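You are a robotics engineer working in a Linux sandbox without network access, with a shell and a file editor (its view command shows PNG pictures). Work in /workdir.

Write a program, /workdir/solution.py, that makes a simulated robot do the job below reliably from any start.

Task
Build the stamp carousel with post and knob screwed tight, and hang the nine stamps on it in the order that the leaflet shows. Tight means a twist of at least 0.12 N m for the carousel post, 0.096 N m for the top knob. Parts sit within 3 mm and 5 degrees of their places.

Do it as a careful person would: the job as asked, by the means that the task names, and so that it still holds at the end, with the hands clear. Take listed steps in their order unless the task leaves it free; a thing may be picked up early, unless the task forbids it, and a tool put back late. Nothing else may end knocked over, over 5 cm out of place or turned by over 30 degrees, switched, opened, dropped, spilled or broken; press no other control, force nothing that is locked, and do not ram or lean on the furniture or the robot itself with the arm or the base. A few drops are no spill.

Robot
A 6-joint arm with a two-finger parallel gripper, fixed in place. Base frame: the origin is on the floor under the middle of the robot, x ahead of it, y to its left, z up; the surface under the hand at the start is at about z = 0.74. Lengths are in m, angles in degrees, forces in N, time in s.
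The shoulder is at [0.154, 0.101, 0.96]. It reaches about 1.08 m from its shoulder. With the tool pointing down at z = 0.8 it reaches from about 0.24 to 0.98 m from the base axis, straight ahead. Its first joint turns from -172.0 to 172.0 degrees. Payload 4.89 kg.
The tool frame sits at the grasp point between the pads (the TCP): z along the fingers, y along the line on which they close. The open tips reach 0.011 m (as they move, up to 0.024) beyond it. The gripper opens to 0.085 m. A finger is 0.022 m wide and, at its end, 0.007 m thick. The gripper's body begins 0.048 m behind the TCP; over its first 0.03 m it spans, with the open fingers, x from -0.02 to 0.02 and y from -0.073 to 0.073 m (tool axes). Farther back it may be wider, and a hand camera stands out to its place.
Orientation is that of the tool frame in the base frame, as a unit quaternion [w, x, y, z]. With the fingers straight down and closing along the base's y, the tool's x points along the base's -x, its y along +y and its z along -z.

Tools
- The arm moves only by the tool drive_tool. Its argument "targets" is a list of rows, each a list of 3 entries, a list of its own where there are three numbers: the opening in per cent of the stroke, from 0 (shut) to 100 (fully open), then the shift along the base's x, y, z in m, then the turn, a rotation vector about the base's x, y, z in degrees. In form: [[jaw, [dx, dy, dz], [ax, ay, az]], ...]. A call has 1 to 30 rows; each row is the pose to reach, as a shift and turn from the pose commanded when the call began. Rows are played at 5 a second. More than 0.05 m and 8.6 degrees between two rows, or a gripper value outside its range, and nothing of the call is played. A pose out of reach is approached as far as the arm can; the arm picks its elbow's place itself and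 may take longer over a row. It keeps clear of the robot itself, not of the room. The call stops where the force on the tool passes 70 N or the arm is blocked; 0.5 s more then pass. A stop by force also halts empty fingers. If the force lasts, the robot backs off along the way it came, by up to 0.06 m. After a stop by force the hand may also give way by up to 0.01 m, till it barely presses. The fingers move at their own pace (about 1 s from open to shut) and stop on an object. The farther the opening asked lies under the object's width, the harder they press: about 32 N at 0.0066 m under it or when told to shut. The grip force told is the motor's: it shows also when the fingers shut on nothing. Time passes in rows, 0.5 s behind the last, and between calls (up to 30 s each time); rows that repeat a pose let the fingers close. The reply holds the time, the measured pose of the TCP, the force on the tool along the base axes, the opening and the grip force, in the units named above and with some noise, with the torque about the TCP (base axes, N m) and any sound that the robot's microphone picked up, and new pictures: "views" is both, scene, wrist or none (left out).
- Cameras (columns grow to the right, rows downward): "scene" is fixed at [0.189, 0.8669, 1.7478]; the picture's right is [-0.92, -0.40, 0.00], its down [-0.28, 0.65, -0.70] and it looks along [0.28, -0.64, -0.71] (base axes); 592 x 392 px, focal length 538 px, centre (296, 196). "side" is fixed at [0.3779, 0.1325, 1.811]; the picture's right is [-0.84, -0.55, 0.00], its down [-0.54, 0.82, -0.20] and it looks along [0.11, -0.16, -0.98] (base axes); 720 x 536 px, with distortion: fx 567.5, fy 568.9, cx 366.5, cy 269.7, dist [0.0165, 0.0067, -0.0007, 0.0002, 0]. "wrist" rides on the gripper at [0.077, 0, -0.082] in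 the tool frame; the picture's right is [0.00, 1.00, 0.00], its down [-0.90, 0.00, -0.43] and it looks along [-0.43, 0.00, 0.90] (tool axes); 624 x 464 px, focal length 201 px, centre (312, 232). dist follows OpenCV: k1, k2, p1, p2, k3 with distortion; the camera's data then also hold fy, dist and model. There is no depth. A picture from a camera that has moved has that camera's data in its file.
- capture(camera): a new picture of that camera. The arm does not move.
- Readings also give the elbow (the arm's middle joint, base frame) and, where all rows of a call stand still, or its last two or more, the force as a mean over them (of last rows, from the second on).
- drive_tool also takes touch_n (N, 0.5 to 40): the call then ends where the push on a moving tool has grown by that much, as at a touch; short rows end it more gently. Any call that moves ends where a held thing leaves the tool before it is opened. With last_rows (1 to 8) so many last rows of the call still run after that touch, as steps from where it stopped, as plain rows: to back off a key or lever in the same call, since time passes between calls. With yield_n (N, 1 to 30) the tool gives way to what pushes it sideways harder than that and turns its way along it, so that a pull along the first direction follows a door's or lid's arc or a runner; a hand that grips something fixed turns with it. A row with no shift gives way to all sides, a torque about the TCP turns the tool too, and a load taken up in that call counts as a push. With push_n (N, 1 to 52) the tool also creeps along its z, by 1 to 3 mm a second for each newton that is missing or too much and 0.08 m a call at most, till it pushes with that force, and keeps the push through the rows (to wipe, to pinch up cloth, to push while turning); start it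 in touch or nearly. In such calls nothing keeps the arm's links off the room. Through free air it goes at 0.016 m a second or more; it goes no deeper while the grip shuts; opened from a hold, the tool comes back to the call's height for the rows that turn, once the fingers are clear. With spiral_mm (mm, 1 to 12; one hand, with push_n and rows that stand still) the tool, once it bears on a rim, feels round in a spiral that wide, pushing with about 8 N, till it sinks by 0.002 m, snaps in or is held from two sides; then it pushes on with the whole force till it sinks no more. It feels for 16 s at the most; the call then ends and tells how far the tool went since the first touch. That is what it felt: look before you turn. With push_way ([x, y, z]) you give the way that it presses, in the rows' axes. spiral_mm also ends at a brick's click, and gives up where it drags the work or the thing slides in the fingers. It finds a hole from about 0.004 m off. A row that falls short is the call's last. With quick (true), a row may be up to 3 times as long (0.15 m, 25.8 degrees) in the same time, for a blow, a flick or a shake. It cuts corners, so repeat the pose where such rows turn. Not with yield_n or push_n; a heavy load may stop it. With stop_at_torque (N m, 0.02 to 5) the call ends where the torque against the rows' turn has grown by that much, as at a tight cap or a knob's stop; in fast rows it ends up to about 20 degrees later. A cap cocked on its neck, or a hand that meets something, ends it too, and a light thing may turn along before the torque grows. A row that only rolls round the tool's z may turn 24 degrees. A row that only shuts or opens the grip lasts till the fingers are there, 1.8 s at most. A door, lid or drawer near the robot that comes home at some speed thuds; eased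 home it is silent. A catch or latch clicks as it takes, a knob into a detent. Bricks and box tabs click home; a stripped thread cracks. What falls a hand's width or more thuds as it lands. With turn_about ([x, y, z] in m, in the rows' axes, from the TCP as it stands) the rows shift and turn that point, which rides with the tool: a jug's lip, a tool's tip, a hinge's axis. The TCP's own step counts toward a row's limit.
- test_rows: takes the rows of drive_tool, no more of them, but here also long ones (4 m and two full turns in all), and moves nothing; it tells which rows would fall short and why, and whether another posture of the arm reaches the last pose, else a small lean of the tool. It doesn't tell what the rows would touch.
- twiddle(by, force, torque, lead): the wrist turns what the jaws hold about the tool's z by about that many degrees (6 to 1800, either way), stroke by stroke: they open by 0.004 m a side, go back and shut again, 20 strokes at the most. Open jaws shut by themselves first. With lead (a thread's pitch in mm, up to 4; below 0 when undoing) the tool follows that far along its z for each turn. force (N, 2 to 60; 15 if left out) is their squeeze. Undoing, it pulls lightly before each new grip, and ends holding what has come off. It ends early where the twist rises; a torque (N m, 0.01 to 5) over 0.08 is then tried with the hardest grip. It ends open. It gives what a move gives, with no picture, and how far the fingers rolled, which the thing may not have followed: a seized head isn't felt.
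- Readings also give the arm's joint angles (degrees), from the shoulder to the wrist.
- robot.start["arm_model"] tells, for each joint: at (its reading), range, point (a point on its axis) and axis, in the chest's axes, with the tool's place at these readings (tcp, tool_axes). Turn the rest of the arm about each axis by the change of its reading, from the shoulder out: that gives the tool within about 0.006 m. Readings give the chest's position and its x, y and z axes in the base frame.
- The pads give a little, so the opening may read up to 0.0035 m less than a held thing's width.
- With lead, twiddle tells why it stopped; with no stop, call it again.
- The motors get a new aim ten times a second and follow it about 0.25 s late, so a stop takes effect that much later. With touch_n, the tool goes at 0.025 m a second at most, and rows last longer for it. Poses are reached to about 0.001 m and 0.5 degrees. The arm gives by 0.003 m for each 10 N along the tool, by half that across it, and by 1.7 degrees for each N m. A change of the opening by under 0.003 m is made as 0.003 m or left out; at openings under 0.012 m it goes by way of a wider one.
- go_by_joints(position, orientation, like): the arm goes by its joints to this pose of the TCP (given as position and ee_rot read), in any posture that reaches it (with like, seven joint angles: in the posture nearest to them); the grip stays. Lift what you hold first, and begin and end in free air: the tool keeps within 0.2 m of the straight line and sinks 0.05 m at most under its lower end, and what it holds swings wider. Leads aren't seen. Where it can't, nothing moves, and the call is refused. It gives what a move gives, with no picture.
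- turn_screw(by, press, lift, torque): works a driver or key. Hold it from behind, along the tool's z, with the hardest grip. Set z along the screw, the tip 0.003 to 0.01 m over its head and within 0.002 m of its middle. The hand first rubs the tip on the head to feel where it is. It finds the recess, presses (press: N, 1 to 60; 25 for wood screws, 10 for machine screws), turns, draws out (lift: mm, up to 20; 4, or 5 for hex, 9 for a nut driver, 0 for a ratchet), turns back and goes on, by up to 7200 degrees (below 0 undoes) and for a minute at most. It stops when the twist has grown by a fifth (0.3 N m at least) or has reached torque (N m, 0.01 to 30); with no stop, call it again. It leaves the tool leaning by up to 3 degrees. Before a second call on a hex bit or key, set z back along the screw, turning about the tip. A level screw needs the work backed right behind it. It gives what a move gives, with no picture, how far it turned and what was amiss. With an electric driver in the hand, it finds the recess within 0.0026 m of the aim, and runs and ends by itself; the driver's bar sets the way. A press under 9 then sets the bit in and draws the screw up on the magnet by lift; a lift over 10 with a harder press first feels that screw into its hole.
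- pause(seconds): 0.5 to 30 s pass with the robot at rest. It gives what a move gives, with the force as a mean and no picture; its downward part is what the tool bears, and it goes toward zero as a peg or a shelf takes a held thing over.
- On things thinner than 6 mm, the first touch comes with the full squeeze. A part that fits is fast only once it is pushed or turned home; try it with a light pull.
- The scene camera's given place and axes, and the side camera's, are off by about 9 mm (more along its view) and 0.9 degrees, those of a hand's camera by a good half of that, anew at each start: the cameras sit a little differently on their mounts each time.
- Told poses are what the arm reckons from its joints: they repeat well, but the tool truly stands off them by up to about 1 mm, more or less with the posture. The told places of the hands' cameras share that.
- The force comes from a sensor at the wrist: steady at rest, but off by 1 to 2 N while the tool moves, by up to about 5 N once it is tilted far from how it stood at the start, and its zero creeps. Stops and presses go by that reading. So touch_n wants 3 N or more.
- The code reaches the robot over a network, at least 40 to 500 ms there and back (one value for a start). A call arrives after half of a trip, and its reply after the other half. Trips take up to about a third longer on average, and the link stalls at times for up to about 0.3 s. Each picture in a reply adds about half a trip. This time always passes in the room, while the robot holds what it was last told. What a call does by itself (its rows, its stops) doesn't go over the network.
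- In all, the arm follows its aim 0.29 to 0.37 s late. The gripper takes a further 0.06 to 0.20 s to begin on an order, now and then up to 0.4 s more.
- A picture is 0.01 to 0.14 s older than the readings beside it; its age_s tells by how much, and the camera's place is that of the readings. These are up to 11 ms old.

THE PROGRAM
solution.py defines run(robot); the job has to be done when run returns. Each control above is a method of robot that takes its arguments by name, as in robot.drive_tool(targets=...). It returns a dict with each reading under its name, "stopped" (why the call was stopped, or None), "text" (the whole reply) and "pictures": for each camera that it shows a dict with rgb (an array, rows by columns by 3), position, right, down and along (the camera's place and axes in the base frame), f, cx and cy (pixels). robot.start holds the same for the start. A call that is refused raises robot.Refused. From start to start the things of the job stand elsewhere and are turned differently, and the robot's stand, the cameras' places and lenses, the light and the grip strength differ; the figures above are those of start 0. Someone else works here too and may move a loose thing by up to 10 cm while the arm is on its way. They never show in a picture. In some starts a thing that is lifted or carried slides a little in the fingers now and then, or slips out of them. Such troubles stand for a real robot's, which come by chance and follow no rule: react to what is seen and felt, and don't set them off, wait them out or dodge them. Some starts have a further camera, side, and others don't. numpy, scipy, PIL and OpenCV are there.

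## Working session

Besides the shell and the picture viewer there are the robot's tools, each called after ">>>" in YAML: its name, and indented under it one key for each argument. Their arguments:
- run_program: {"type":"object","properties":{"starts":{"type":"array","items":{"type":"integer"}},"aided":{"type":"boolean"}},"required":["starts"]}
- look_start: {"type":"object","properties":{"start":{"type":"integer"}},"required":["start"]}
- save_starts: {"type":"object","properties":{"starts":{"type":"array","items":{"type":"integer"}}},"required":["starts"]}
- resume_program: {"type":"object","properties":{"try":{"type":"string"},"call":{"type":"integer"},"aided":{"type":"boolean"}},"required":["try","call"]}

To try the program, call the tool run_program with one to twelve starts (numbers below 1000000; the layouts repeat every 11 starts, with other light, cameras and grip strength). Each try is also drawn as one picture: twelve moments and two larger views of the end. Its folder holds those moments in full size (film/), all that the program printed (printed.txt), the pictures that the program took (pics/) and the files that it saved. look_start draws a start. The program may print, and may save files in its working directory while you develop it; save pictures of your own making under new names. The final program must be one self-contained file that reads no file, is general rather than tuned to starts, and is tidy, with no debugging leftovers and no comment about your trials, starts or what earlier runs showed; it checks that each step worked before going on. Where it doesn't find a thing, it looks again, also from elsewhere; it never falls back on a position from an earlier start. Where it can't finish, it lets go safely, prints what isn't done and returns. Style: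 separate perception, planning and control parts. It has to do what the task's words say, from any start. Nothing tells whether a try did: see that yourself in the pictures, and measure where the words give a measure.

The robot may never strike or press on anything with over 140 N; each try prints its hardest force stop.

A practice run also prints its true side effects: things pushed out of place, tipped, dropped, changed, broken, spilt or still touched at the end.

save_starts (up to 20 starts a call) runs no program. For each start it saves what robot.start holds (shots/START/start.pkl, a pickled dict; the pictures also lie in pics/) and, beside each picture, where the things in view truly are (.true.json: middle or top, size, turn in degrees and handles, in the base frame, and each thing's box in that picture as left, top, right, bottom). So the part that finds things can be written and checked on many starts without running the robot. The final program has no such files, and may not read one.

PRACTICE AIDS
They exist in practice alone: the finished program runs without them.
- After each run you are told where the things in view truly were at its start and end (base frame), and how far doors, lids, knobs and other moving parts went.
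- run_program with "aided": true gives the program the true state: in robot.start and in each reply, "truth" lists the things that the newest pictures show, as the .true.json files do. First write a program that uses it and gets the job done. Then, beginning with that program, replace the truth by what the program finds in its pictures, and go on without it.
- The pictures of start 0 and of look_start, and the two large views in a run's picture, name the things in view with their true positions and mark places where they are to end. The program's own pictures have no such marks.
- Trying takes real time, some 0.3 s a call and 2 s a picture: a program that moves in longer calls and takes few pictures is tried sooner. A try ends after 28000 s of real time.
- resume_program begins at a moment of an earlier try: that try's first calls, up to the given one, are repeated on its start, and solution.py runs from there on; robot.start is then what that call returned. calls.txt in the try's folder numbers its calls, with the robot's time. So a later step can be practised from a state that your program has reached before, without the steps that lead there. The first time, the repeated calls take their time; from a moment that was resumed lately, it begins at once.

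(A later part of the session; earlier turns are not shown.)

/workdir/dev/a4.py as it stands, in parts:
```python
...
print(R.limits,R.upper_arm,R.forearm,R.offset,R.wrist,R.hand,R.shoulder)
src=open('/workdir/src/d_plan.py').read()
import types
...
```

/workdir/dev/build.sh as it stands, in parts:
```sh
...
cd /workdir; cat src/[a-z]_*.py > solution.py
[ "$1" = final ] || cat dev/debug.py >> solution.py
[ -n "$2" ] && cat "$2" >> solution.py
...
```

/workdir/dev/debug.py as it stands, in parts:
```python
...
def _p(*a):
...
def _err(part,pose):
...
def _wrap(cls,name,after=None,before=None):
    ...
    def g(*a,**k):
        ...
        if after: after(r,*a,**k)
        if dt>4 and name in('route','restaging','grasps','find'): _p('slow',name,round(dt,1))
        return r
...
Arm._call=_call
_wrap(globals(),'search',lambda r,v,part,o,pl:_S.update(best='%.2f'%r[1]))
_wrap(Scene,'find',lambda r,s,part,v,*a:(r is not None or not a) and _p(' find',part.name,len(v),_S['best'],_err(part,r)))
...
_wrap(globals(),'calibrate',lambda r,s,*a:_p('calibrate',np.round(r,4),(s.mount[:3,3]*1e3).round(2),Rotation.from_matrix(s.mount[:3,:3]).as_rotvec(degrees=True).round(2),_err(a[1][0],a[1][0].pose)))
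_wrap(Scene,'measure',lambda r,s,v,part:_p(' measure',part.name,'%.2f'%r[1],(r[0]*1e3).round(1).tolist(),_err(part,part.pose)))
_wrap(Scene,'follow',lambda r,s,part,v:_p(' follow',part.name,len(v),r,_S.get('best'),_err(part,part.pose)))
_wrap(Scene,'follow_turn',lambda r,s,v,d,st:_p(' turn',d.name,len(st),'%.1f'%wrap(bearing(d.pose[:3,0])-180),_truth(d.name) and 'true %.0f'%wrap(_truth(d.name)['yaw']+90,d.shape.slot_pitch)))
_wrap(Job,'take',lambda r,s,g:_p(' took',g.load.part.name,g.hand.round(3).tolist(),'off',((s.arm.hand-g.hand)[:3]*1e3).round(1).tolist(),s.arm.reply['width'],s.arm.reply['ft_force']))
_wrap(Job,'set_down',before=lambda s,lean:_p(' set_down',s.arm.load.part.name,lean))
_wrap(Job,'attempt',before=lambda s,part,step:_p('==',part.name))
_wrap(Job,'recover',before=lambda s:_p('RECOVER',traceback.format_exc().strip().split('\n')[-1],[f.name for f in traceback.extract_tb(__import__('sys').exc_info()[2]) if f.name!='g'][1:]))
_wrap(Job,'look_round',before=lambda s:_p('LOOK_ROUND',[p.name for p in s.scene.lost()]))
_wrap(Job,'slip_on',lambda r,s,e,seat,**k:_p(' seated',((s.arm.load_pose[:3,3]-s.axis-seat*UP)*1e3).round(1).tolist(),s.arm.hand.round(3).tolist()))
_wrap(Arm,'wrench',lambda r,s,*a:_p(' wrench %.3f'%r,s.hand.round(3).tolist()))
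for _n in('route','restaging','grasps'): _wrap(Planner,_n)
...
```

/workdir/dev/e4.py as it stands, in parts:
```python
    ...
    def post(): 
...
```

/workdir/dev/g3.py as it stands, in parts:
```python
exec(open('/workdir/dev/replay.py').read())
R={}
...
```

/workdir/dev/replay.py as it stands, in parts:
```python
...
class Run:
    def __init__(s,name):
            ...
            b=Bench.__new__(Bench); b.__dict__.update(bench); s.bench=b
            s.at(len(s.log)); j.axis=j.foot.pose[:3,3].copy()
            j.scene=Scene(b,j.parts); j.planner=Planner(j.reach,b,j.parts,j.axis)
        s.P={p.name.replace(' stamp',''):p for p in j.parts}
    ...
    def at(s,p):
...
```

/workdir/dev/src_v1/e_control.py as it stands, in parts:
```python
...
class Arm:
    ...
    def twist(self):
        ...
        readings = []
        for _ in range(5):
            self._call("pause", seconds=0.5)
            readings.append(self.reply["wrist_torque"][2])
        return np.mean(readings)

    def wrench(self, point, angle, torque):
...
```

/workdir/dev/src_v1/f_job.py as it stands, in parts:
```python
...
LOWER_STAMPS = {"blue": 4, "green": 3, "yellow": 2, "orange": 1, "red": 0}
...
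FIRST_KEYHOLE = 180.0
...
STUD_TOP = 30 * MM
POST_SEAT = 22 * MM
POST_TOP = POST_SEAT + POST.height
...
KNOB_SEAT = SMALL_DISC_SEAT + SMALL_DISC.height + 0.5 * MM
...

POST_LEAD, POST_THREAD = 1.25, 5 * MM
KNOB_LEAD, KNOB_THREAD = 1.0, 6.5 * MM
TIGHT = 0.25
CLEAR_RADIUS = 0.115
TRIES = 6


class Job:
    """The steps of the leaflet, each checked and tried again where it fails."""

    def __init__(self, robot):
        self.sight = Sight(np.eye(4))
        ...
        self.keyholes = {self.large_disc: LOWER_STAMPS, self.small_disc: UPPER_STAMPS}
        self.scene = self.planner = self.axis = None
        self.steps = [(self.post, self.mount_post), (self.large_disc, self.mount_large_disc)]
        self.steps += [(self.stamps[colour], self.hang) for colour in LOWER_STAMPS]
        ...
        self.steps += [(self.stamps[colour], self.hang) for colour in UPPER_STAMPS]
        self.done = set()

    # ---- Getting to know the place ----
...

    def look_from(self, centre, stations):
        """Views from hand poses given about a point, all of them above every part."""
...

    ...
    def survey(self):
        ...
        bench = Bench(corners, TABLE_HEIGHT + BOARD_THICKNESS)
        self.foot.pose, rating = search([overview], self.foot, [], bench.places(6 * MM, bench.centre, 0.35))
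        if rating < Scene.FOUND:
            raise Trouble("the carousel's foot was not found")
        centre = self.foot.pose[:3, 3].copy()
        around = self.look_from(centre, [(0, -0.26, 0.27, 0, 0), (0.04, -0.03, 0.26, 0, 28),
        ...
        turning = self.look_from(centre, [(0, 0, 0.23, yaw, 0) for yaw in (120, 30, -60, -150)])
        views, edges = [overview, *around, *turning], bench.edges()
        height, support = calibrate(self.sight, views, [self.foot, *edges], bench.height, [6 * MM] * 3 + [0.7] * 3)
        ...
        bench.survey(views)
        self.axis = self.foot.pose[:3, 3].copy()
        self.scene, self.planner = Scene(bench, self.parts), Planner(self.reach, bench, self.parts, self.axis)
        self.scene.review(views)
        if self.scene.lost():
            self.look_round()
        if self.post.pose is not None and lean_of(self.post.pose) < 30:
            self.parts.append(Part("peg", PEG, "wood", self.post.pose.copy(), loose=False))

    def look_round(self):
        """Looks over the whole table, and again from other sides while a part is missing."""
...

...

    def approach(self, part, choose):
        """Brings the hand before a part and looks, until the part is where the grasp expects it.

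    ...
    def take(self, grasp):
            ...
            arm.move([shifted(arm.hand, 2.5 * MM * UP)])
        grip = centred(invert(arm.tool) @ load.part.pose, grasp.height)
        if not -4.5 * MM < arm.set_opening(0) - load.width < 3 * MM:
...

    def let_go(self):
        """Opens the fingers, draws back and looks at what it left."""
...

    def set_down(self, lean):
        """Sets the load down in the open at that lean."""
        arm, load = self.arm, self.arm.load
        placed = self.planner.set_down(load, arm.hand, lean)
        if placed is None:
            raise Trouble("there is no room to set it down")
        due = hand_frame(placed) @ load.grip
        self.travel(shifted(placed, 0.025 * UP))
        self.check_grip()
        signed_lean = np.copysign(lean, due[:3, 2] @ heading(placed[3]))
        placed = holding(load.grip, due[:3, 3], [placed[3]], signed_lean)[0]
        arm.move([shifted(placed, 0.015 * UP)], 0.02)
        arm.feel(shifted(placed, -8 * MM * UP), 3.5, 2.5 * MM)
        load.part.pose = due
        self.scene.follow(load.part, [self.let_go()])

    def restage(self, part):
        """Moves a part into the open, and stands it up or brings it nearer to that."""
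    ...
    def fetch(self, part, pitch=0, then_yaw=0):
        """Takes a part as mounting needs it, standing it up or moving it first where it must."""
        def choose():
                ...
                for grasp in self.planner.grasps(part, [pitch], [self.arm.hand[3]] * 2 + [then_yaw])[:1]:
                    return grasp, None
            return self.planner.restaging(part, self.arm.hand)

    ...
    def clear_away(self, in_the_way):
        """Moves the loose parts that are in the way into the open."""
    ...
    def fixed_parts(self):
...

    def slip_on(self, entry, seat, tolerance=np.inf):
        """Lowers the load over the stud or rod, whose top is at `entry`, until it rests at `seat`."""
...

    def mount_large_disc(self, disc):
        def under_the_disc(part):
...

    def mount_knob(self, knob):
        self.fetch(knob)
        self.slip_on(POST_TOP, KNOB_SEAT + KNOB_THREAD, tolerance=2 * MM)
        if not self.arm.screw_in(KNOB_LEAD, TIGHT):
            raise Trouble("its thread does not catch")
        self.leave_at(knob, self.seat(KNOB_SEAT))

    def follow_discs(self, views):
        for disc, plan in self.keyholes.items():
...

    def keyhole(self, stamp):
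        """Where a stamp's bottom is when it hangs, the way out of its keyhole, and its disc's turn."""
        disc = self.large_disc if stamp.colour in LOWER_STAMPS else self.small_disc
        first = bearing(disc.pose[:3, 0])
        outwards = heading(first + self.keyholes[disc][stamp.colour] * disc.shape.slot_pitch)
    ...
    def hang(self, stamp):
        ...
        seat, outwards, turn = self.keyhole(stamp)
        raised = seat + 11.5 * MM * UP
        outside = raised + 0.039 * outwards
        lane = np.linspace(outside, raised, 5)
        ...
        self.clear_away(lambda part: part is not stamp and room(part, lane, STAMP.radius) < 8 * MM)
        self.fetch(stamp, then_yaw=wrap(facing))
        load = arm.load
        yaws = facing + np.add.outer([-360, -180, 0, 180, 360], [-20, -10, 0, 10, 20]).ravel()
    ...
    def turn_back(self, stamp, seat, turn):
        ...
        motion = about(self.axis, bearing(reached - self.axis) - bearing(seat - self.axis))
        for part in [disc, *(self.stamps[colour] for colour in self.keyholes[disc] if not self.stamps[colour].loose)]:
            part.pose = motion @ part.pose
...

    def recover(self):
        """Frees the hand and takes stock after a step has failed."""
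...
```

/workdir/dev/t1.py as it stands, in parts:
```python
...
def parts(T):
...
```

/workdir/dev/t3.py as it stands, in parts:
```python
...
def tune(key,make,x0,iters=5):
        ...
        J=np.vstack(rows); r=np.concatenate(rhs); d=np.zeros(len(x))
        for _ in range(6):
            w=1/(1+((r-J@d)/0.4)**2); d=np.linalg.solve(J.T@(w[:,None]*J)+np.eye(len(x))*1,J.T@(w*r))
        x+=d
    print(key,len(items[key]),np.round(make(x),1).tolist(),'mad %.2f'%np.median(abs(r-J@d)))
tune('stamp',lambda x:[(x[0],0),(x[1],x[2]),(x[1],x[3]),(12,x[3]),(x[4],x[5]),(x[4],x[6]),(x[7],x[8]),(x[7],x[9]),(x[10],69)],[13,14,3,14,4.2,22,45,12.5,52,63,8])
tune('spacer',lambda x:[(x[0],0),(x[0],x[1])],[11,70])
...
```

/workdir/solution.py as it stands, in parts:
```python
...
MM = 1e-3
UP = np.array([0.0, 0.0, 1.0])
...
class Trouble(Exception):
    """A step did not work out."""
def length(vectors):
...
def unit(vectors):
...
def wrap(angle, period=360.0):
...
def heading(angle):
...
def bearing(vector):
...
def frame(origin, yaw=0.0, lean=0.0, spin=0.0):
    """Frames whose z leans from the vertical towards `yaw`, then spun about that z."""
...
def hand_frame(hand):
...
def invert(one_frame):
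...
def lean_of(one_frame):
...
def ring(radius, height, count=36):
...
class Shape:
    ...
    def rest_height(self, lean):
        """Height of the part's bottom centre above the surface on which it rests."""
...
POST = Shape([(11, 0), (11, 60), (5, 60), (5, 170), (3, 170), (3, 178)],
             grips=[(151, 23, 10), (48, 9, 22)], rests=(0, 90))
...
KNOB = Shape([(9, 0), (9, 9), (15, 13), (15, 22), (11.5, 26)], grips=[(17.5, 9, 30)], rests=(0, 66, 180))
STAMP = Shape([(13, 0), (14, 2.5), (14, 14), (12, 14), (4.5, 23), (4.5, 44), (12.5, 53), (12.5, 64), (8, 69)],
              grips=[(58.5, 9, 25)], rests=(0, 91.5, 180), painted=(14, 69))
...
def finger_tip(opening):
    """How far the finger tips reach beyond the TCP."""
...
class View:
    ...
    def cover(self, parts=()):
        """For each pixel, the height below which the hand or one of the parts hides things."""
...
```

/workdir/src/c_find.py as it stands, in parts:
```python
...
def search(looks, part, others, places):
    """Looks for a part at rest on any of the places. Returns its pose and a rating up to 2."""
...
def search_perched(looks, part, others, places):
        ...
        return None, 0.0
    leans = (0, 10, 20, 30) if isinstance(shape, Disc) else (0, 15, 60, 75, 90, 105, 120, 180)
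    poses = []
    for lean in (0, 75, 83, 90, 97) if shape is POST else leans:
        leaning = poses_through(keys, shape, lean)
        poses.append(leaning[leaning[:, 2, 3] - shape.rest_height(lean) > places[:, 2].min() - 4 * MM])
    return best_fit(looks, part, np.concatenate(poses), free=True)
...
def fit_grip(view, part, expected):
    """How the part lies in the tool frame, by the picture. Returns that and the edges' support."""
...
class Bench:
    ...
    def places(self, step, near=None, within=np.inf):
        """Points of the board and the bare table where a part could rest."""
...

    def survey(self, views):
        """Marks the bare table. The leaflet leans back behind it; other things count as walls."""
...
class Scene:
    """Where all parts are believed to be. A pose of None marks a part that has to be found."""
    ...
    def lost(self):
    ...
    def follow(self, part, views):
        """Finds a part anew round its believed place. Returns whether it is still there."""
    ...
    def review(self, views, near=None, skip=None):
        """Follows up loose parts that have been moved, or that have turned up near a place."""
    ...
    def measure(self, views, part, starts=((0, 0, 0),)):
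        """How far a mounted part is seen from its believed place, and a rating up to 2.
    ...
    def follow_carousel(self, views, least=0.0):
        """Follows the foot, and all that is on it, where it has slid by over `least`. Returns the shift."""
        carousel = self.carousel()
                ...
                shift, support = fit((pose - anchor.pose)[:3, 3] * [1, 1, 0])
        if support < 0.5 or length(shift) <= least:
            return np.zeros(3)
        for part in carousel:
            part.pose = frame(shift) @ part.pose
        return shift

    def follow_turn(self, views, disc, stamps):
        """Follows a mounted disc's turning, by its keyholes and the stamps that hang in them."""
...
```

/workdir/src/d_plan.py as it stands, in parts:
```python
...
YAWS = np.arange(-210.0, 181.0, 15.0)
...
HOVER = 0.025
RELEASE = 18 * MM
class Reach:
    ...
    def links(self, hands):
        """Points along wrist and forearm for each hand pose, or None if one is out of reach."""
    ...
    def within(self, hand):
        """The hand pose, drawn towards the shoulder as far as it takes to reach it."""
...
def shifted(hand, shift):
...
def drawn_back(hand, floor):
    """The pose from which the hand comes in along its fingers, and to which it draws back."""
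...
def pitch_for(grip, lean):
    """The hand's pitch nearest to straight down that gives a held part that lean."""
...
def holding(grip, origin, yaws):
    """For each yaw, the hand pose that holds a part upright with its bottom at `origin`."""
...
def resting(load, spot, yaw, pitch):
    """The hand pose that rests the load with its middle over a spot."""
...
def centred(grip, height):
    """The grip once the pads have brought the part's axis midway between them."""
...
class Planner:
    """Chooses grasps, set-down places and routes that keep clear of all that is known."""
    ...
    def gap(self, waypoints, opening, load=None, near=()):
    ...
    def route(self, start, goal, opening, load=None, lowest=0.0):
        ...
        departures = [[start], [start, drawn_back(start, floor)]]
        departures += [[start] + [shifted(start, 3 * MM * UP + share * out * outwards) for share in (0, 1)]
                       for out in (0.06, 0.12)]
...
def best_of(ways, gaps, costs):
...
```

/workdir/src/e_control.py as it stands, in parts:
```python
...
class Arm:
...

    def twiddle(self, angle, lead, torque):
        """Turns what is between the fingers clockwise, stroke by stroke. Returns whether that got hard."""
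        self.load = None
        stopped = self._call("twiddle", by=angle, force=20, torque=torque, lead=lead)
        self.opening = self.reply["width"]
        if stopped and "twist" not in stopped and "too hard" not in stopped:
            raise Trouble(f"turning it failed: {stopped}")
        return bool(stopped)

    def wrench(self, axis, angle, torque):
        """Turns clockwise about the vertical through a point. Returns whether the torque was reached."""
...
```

```bash
cd /workdir && python3 - <<'EOF'
def sub(p,a,b):
    s=open(p).read(); assert s.count(a)==1,(p,a,s.count(a)); open(p,'w').write(s.replace(a,b))
def between(p,a,b,new):
    s=open(p).read(); i=s.index(a); j=s.index(b,i) if b else len(s); open(p,'w').write(s[:i]+new+s[j:])
p='src/c_find.py'
sub(p,'''    leans = (0, 10, 20, 30) if isinstance(shape, Disc) else (0, 15, 60, 75, 90, 105, 120, 180)
    poses = []
    for lean in (0, 75, 83, 90, 97) if shape is POST else leans:
        leaning = poses_through(keys, shape, lean)
''','''    leans = (0, 75, 83, 90, 97) if shape is POST else (0, 12, 24, 60, 75, 90, 105, 120, 180)
    poses = []
    for leaning in (poses_through(keys, shape, lean) for lean in leans if lean <= max(shape.rests) + 30):
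        lowest = leaning[:, 2, 3] - shape.rest_height(lean_of(leaning[0]))
''')
sub(p,"poses.append(leaning[leaning[:, 2, 3] - shape.rest_height(lean) > places[:, 2].min() - 4 * MM])","poses.append(leaning[lowest > places[:, 2].min() - 4 * MM])")
sub('src/d_plan.py',"shifted(start, 3 * MM * UP + share","shifted(start, 6 * MM * UP + share")
p='src/f_job.py'
between(p,'POST_LEAD, POST_THREAD','class Job','''POST_LEAD, POST_THREAD = 1.25, 5 * MM
KNOB_LEAD, KNOB_THREAD = 1.0, 6.5 * MM
SNUG, TIGHT = 0.15, 0.23
CLEAR_RADIUS = 0.115
LOOK_HEIGHT = 0.25
TRIES = 6


''')
sub(p,"        self.scene = self.planner = self.axis = None\n","        self.scene = self.planner = None\n")
sub(p,'''        self.done = set()
''','''        self.done, self.tries = set(), dict.fromkeys(self.parts, 0)

    @property
    def axis(self):
        """Where the carousel's axis meets the board."""
        return self.foot.pose[:3, 3]
''')
between(p,'    def look_from(','    def survey(','''    def look_from(self, stations):
        """Views from hand poses given about the carousel's foot, as far as they can be reached."""
        views = []
        for station in stations:
            hand = self.reach.within(shifted(np.array(station, float), self.axis))
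            if self.reach.links(hand[None]) is not None:
                self.travel(hand, lowest=min(station[2], LOOK_HEIGHT))
                views.append(self.arm.look())
        return views

    def look_across(self, place):
        """A view of a place from above, with the camera on another side than now."""
        for yaw in sorted(self.arm.hand[3] + np.array([-90, 90]), key=abs):
            views = self.look_from([(*(place - self.axis)[:2], LOOK_HEIGHT + 0.01, yaw, 0)])
            if views:
                return views
        return []

''')
sub(p,'''        self.foot.pose, rating = search([overview], self.foot, [], bench.places(6 * MM, bench.centre, 0.35))
''','''        places = bench.places(6 * MM, bench.centre, 0.35)
        self.foot.pose, rating = search([(overview, overview.cover())], self.foot, [], places)
''')
between(p,'        centre = self.foot.pose[:3, 3].copy()','        views, edges =','''        self.planner = Planner(self.reach, bench, self.parts)
        around = self.look_from([(0, -0.26, 0.27, 0, 0), (0.04, -0.03, 0.26, 0, 28),
                                 (0, 0.26, 0.27, 0, 0), (-0.03, 0, 0.26, 0, -25)])
        turning = self.look_from([(0, 0, 0.23, yaw, 0) for yaw in (120, 30, -60, -150)])
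''')
between(p,'        self.axis = self.foot.pose[:3, 3].copy()','        self.scene.review(views)','''        self.scene, self.planner = Scene(bench, self.parts), Planner(self.reach, bench, self.parts)
''')
sub(p,"            self.look_round()\n        if self.post.pose is not None","            self.look_round(views)\n        if self.post.pose is not None")
between(p,'    def look_round(','    def approach(','''    def look_round(self, views=()):
        """Looks over the whole table, and again from other sides while a part is missing."""
        for stations in ([(0, -0.25, 0.28, 0, 0), (0, 0.25, 0.28, 0, 0)],
                         [(0.02, 0.12, 0.27, 90, 0), (0.02, -0.12, 0.27, -90, 0)],
                         [(0.05, -0.3, 0.25, -150, 0), (-0.14, 0, 0.25, 0, 15), (0.05, 0.3, 0.25, 130, 0)]):
            views = [*views, *self.look_from(stations)]
            self.scene.review(views)
            if not self.scene.lost():
                return

    def look_over(self):
        """Looks at the carousel from four sides: where it stands, how it is turned and what hangs on it."""
        yaws = np.array([135, 45, -45, -135]) * (1 if self.arm.hand[3] > 0 else -1)
        views = self.look_from([(*-0.07 * heading(yaw)[:2], LOOK_HEIGHT + 0.01, yaw, 0) for yaw in yaws])
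        self.scene.follow_carousel(views)
        self.follow_discs(views)
        for stamp in self.stamps.values():
            if not stamp.loose:
                shift = self.misplacement(views, stamp)
                if not is_small(shift):
                    self.reopen(stamp, shift)
        return views

    def follow_discs(self, views):
        for disc in self.keyholes:
            if not disc.loose:
                self.scene.follow_turn(views, disc, self.hung_on(disc))

    def hung_on(self, disc):
        return [self.stamps[colour] for colour in self.keyholes[disc] if not self.stamps[colour].loose]

    def misplacement(self, views, part):
        """How far a mounted part is seen from its place, up the post or along its slot; None if it is not seen."""
        way = unit((part.middle - self.axis) * [1, 1, 0]) + 0.3 * UP if part.shape is STAMP else UP
        shift, rating = self.scene.measure(views, part, np.outer([0, 4, 8, 12], way) * MM)
        return shift if rating > 0.8 else None

    def reopen(self, part, shift):
        """Notes that a part has to be mounted again, and where it is if that is known."""
        part.pose, part.loose = None if shift is None else frame(shift) @ part.pose, True
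        self.done.discard(part)

    # ---- Taking and setting down ----

    def travel(self, goal, opening=None, lowest=0.0):
        load = self.arm.load
        widest = load.width if load else max(opening or 0, self.arm.opening)
        waypoints = self.planner.route(self.arm.hand, goal, widest, load, lowest)
        if opening is not None:
            self.arm.opening = opening
        self.arm.move(waypoints, 0.03 if load else 0.045)

''')
between(p,"        grip = centred(invert(arm.tool)","    def let_go(",'''        grip, width = invert(arm.tool) @ load.part.pose, arm.set_opening(0)
        if not (width > 6 * MM if load.rough else -4.5 * MM < width - load.width < 3 * MM):
            arm.set_opening(grasp.opening)
            arm.move([hover], 0.02)
            raise Trouble("the fingers did not close on it")
        arm.load = replace(load, grip=grip, width=width) if load.rough else replace(load, grip=centred(grip, grasp.height))
        load.part.pose = None

    def check_grip(self):
        """Looks how the load lies in the fingers now. Returns the view."""
        load, view = self.arm.load, self.arm.look()
        grip, support = fit_grip(view, load.part, load.grip)
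        if support < (0.62 if load.part.shape is KNOB else 0.4):
            load.rough = True
            raise Trouble("it does not lie in the fingers as it should")
        load.grip = grip
        return view

''')
between(p,"    def set_down(self, lean):","    def restage(",'''    def set_down(self, lean):
        """Sets the load down in the open at that lean, or with None as it is held."""
        arm, load = self.arm, self.arm.load
        plan = self.planner.set_down(load, arm.hand, lean)
        if plan is None:
            raise Trouble("there is no room to set it down")
        spot, placed = plan
        self.travel(shifted(placed, HOVER * UP))
        if lean is not None:
            self.check_grip()
            placed = resting(load, spot, placed[3], pitch_for(load.grip, lean))
            arm.move([shifted(placed, 0.015 * UP)], 0.02)
        arm.feel(shifted(placed, -10 * MM * UP), 3.5, 2.5 * MM)
        load.part.pose = hand_frame(placed) @ load.grip
        self.scene.follow(load.part, [self.let_go()])

''')
sub(p,"        for _ in range(5):\n            grasp, lean = self.approach(part, choose)\n            self.take(grasp)\n            if lean is None:\n","        for _ in range(6):\n            grasp, lean = self.approach(part, choose)\n            self.take(grasp)\n            if lean == KEEP:\n")
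sub(p,"                    return grasp, None\n","                    return grasp, KEEP\n")
sub(p,"TRIES = 6\n",'''TRIES = 6
KEEP = "keep"


def is_small(shift):
    return shift is not None and length(shift[:2]) < 2.5 * MM and abs(shift[2]) < 3.5 * MM
''')
between(p,"    def slip_on(","    def mount_large_disc(",'''    def slip_on(self, entry, seat):
        """Lowers the load over the stud or rod, whose top is at `entry`, until it rests at `seat`."""
        arm, load, shape = self.arm, self.arm.load, self.arm.load.part.shape

        def hands(height, yaws):
            return holding(load.grip, self.axis + height * UP, yaws)

        def lined_up(near_yaw):
            if not isinstance(shape, Disc):
                return near_yaw
            spin = bearing((hand_frame(hands(0, [near_yaw])[0]) @ load.grip)[:3, 0])
            return near_yaw + wrap(FIRST_KEYHOLE - spin, shape.slot_pitch)

        for _ in range(3):
            yaws = np.unique([round(lined_up(yaw), 1) for yaw in YAWS])
            ways = list(zip(hands(entry + 0.018, yaws), hands(seat, yaws)))
            gaps = [self.planner.delivery_gap(way, load, self.fixed_parts()) for way in ways]
            above, _ = best_of(ways, gaps, (np.abs(yaws - arm.hand[3]) + np.abs(yaws)) / 120)
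            self.travel(above)
            view = self.check_grip()
            if shape is not POST or not self.scene.follow_carousel([view], least=2 * MM):
                break
        yaw = lined_up(above[3])
        start, seated = hands(entry + 0.010, [yaw])[0], hands(seat, [yaw])[0]
        if self.planner.gap([start, seated], load.width, load, self.fixed_parts()) < 0:
            raise Trouble("it has shifted too far in the fingers")
        arm.trim(start)
        for width in (2 * MM, 3 * MM, 4 * MM, None):
            seated = hands(seat, [yaw])[0]
            if not arm.feel(shifted(arm.hand, (seated[2] - 6 * MM - arm.hand[2]) * UP)):
                raise Trouble("it finds no seat")
            if arm.hand[2] > seated[2] + 1.8 * MM:
                self.check_grip()
            if arm.load_pose[2, 3] < self.axis[2] + seat + 1.8 * MM:
                return
            if width:
                arm.wriggle_down(width)
        raise Trouble("it does not go down")

    def leave_at(self, part, pose):
        """Lets a mounted part go and checks that it sits at that pose."""
        part.pose, part.loose = pose, False
        views = [self.let_go()]
        self.follow_discs(views)
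        if is_small(self.misplacement(views, part)):
            return
        views = self.look_over()
        if not part.loose:
            shift = self.misplacement(views, part)
            if is_small(shift):
                return
            self.reopen(part, shift)
        raise Trouble("it is not seen in its place")

    def seat(self, height):
        return frame(self.axis + height * UP, FIRST_KEYHOLE)

    def screw_on(self, part, entry, seat, thread, lead, torque):
        """Sets a part on its thread and turns it until that gets hard, with the hand true over the axis."""
        arm, (height, bite, width) = self.arm, part.shape.grips[0]

        def over_axis(yaw):
            return np.array([*(self.axis + (seat + height - bite + finger_tip(width)) * UP), yaw, 0])

        if part.loose:
            self.fetch(part)
            self.slip_on(entry, seat + thread)
            arm.wrench(self.axis, 45, torque)
            part.pose, part.loose = self.seat(seat), False
            arm.set_opening(width + 12 * MM)
        else:
            self.travel(drawn_back(over_axis(0), self.axis[2]), width + 12 * MM)
        for _ in range(8):
            arm.trim(over_axis(0))
            stop = arm.twiddle(540, lead, torque)
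            if stop:
                break
        self.let_go()
        if "nothing" in stop:
            self.reopen(part, None)
        if "twist" not in stop and "too hard" not in stop:
            raise Trouble(f"its thread does not draw tight: {stop}")

    def check_screwed_down(self, part):
        shift = self.misplacement(self.look_over(), part)
        if shift is not None and shift[2] > 3 * MM:
            raise Trouble("it is not screwed right down")

    def mount_post(self, post):
        self.clear_away(lambda part: part is not post and room(part, self.axis[None] + ring(0.03, 0.04)) < 0.02)
        self.screw_on(post, STUD_TOP, POST_SEAT, POST_THREAD, POST_LEAD, SNUG)
        self.tighten_post()
        self.check_screwed_down(post)

    def tighten_post(self):
        """The thin rod slips in the fingers, so the last turn is made on the thick sleeve."""
        arm, point, swing = self.arm, self.axis + (POST_SEAT + 0.051) * UP, 30.0

        def on_sleeve(yaw):
            hand = np.array([*point, yaw, 38.0])
            return shifted(hand, -12 * MM * hand_frame(hand)[:3, 2])

        ways = [[drawn_back(on_sleeve(yaw), self.axis[2]), on_sleeve(yaw), on_sleeve(yaw - swing),
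                 drawn_back(on_sleeve(yaw - swing), self.axis[2])] for yaw in YAWS]
        gaps = [self.planner.gap(way, 0.04, near=[self.post]) for way in ways]
        hover, start, _, _ = best_of(ways, gaps, np.abs(YAWS - swing / 2) / 60)
        self.travel(hover, 0.04)
        arm.trim(hover)
        tight = False
        for _ in range(3):
            if tight or arm.feel(start, 5.0, 5 * MM):
                break
            tight = arm.set_opening(0) > 18 * MM and arm.wrench(point, swing, TIGHT)
            arm.set_opening(0.04)
        arm.move([drawn_back(arm.hand, self.axis[2])], 0.02)
        if not tight:
            raise Trouble("it is not tight")

''')
between(p,"    def mount_knob(","    def keyhole(",'''    def mount_knob(self, knob):
        self.screw_on(knob, POST_TOP, KNOB_SEAT, KNOB_THREAD, KNOB_LEAD, TIGHT)
        self.check_screwed_down(knob)

    def disc_of(self, stamp):
        return self.large_disc if stamp.colour in LOWER_STAMPS else self.small_disc

''')
s=open(p).read().replace("        disc = self.large_disc if stamp.colour in LOWER_STAMPS else self.small_disc\n","        disc = self.disc_of(stamp)\n"); open(p,'w').write(s)
sub(p,"        raised = seat + 11.5 * MM * UP\n","        raised = seat + 11.5 * MM * UP - 0.5 * MM * outwards\n")
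sub(p,"        self.fetch(stamp, then_yaw=wrap(facing))\n","""        roofed = self.disc_of(stamp) is self.large_disc and not self.small_disc.loose
        self.fetch(stamp, pitch=30 if roofed else 0, then_yaw=wrap(facing))
""")
sub(p,"        for part in [disc, *(self.stamps[colour] for colour in self.keyholes[disc] if not self.stamps[colour].loose)]:","        for part in [disc, *self.hung_on(disc)]:")
between(p,"    def recover(",None,'''    def free_the_hand(self):
        """Sets down what the hand holds, upright if it can, and opens the fingers."""
        for lean in (0, None, None):
            if self.arm.load and (lean is None or not self.arm.load.rough):
                try:
                    self.set_down(lean)
                except Trouble as trouble:
                    print(f"While setting down: {trouble}.")
        if self.arm.load or self.arm.reply["width"] < 0.03:
            self.arm.set_opening(max(self.arm.reply["width"] + RELEASE, 0.04))

    def recover(self):
        """Frees the hand and takes stock after a step has failed."""
        self.scene.upset = True
        self.free_the_hand()
        try:
            self.look_round(self.look_over())
        except Trouble as trouble:
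            print(f"While looking round: {trouble}.")

    def next_step(self):
        """The first step that is still to be done; only a stamp that cannot be hung is passed over."""
        for part, step in self.steps:
            if part not in self.done and self.tries[part] < TRIES:
                return part, step
            if part not in self.done and part.shape is not STAMP:
                break
        return None

    def build(self):
        while self.next_step():
            part, step = self.next_step()
            self.tries[part] += 1
            try:
                step(part)
                self.done.add(part)
            except Trouble as trouble:
                print(f"{part.name}: {trouble}.")
                self.recover()
            if not self.next_step():
                self.look_over()

    def withdraw(self):
        if self.scene:
            self.free_the_hand()
            self.travel(np.array([*(self.axis + (-0.15, 0, 0.3)), 0, 0]), lowest=LOOK_HEIGHT)


def run(robot):
    job = Job(robot)
    for stage in ((job.survey, job.build), (job.withdraw,)):
        try:
            for action in stage:
                action()
        except Trouble as trouble:
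            print(f"Stopped: {trouble}.")
    left = [part.name for part, _ in job.steps if part not in job.done]
    print(f"Not done: {', '.join(left)}." if left else "The carousel is built and all nine stamps hang on it.")
''')
p='src/e_control.py'
between(p,'    def twiddle(','    def wrench(','''    def twiddle(self, angle, lead, torque):
        """Turns what is between the fingers clockwise, stroke by stroke. Returns why it stopped early, if it did."""
        self.load = None
        stopped = self._call("twiddle", by=angle, force=20, torque=torque, lead=lead)
        self.opening = self.reply["width"]
        return stopped

''')
p='src/c_find.py'
sub(p,"where it has slid by over `least`. Returns the shift.","where it has slid by over `least`. Returns whether it has.")
sub(p,"""        if support < 0.5 or length(shift) <= least:
            return np.zeros(3)
        for part in carousel:
            part.pose = frame(shift) @ part.pose
        return shift
""","""        slid = support >= 0.5 and length(shift) > least
        for part in carousel if slid else ():
            part.pose = frame(shift) @ part.pose
        return slid
""")
p='dev/debug.py'
sub(p,"_wrap(globals(),'search',lambda r,v,part,o,pl:_S.update(best='%.2f'%r[1]))","_wrap(Scene,'_search',lambda r,*a:_S.update(best='%.2f'%r[1]))")
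sub(p,"_wrap(Scene,'measure',lambda r,s,v,part:_p(' measure',part.name,'%.2f'%r[1],(r[0]*1e3).round(1).tolist(),_err(part,part.pose)))","_wrap(Scene,'measure',lambda r,s,v,part,st:_p(' measure',part.name,len(v),'%.2f'%r[1],(r[0]*1e3).round(1).tolist(),_err(part,part.pose)))\n_wrap(Scene,'follow_carousel',lambda r,s,v,**k:_p(' carousel',len(v),r,_err(s.parts[0],s.parts[0].pose)))")
sub(p,"_wrap(Job,'attempt',before=lambda s,part,step:_p('==',part.name))","for _n in('mount_post','mount_large_disc','mount_small_disc','mount_spacer','mount_knob','hang'): _wrap(Job,_n,before=lambda s,part:_p('==',part.name))")
sub(p,"before=lambda s:_p('LOOK_ROUND'","before=lambda s,*a:_p('LOOK_ROUND'")
sub(p,"_p(' wrench %.3f'%r,","_p(' wrench',r,")
sub(p,"g.hand.round(3).tolist(),'off'","g.hand.round(3).tolist(),'ROUGH'*g.load.rough,'off'")
sub(p,"if dt>4 and","if dt>8 and")
p='dev/replay.py'
sub(p,"s.at(len(s.log)); j.axis=j.foot.pose[:3,3].copy()","s.at(len(s.log))")
sub(p,"Planner(j.reach,b,j.parts,j.axis)","Planner(j.reach,b,j.parts)")
EOF
sh dev/build.sh; python3 -m pyflakes solution.py 2>/dev/null | head
```

```text
2047 solution.py
```

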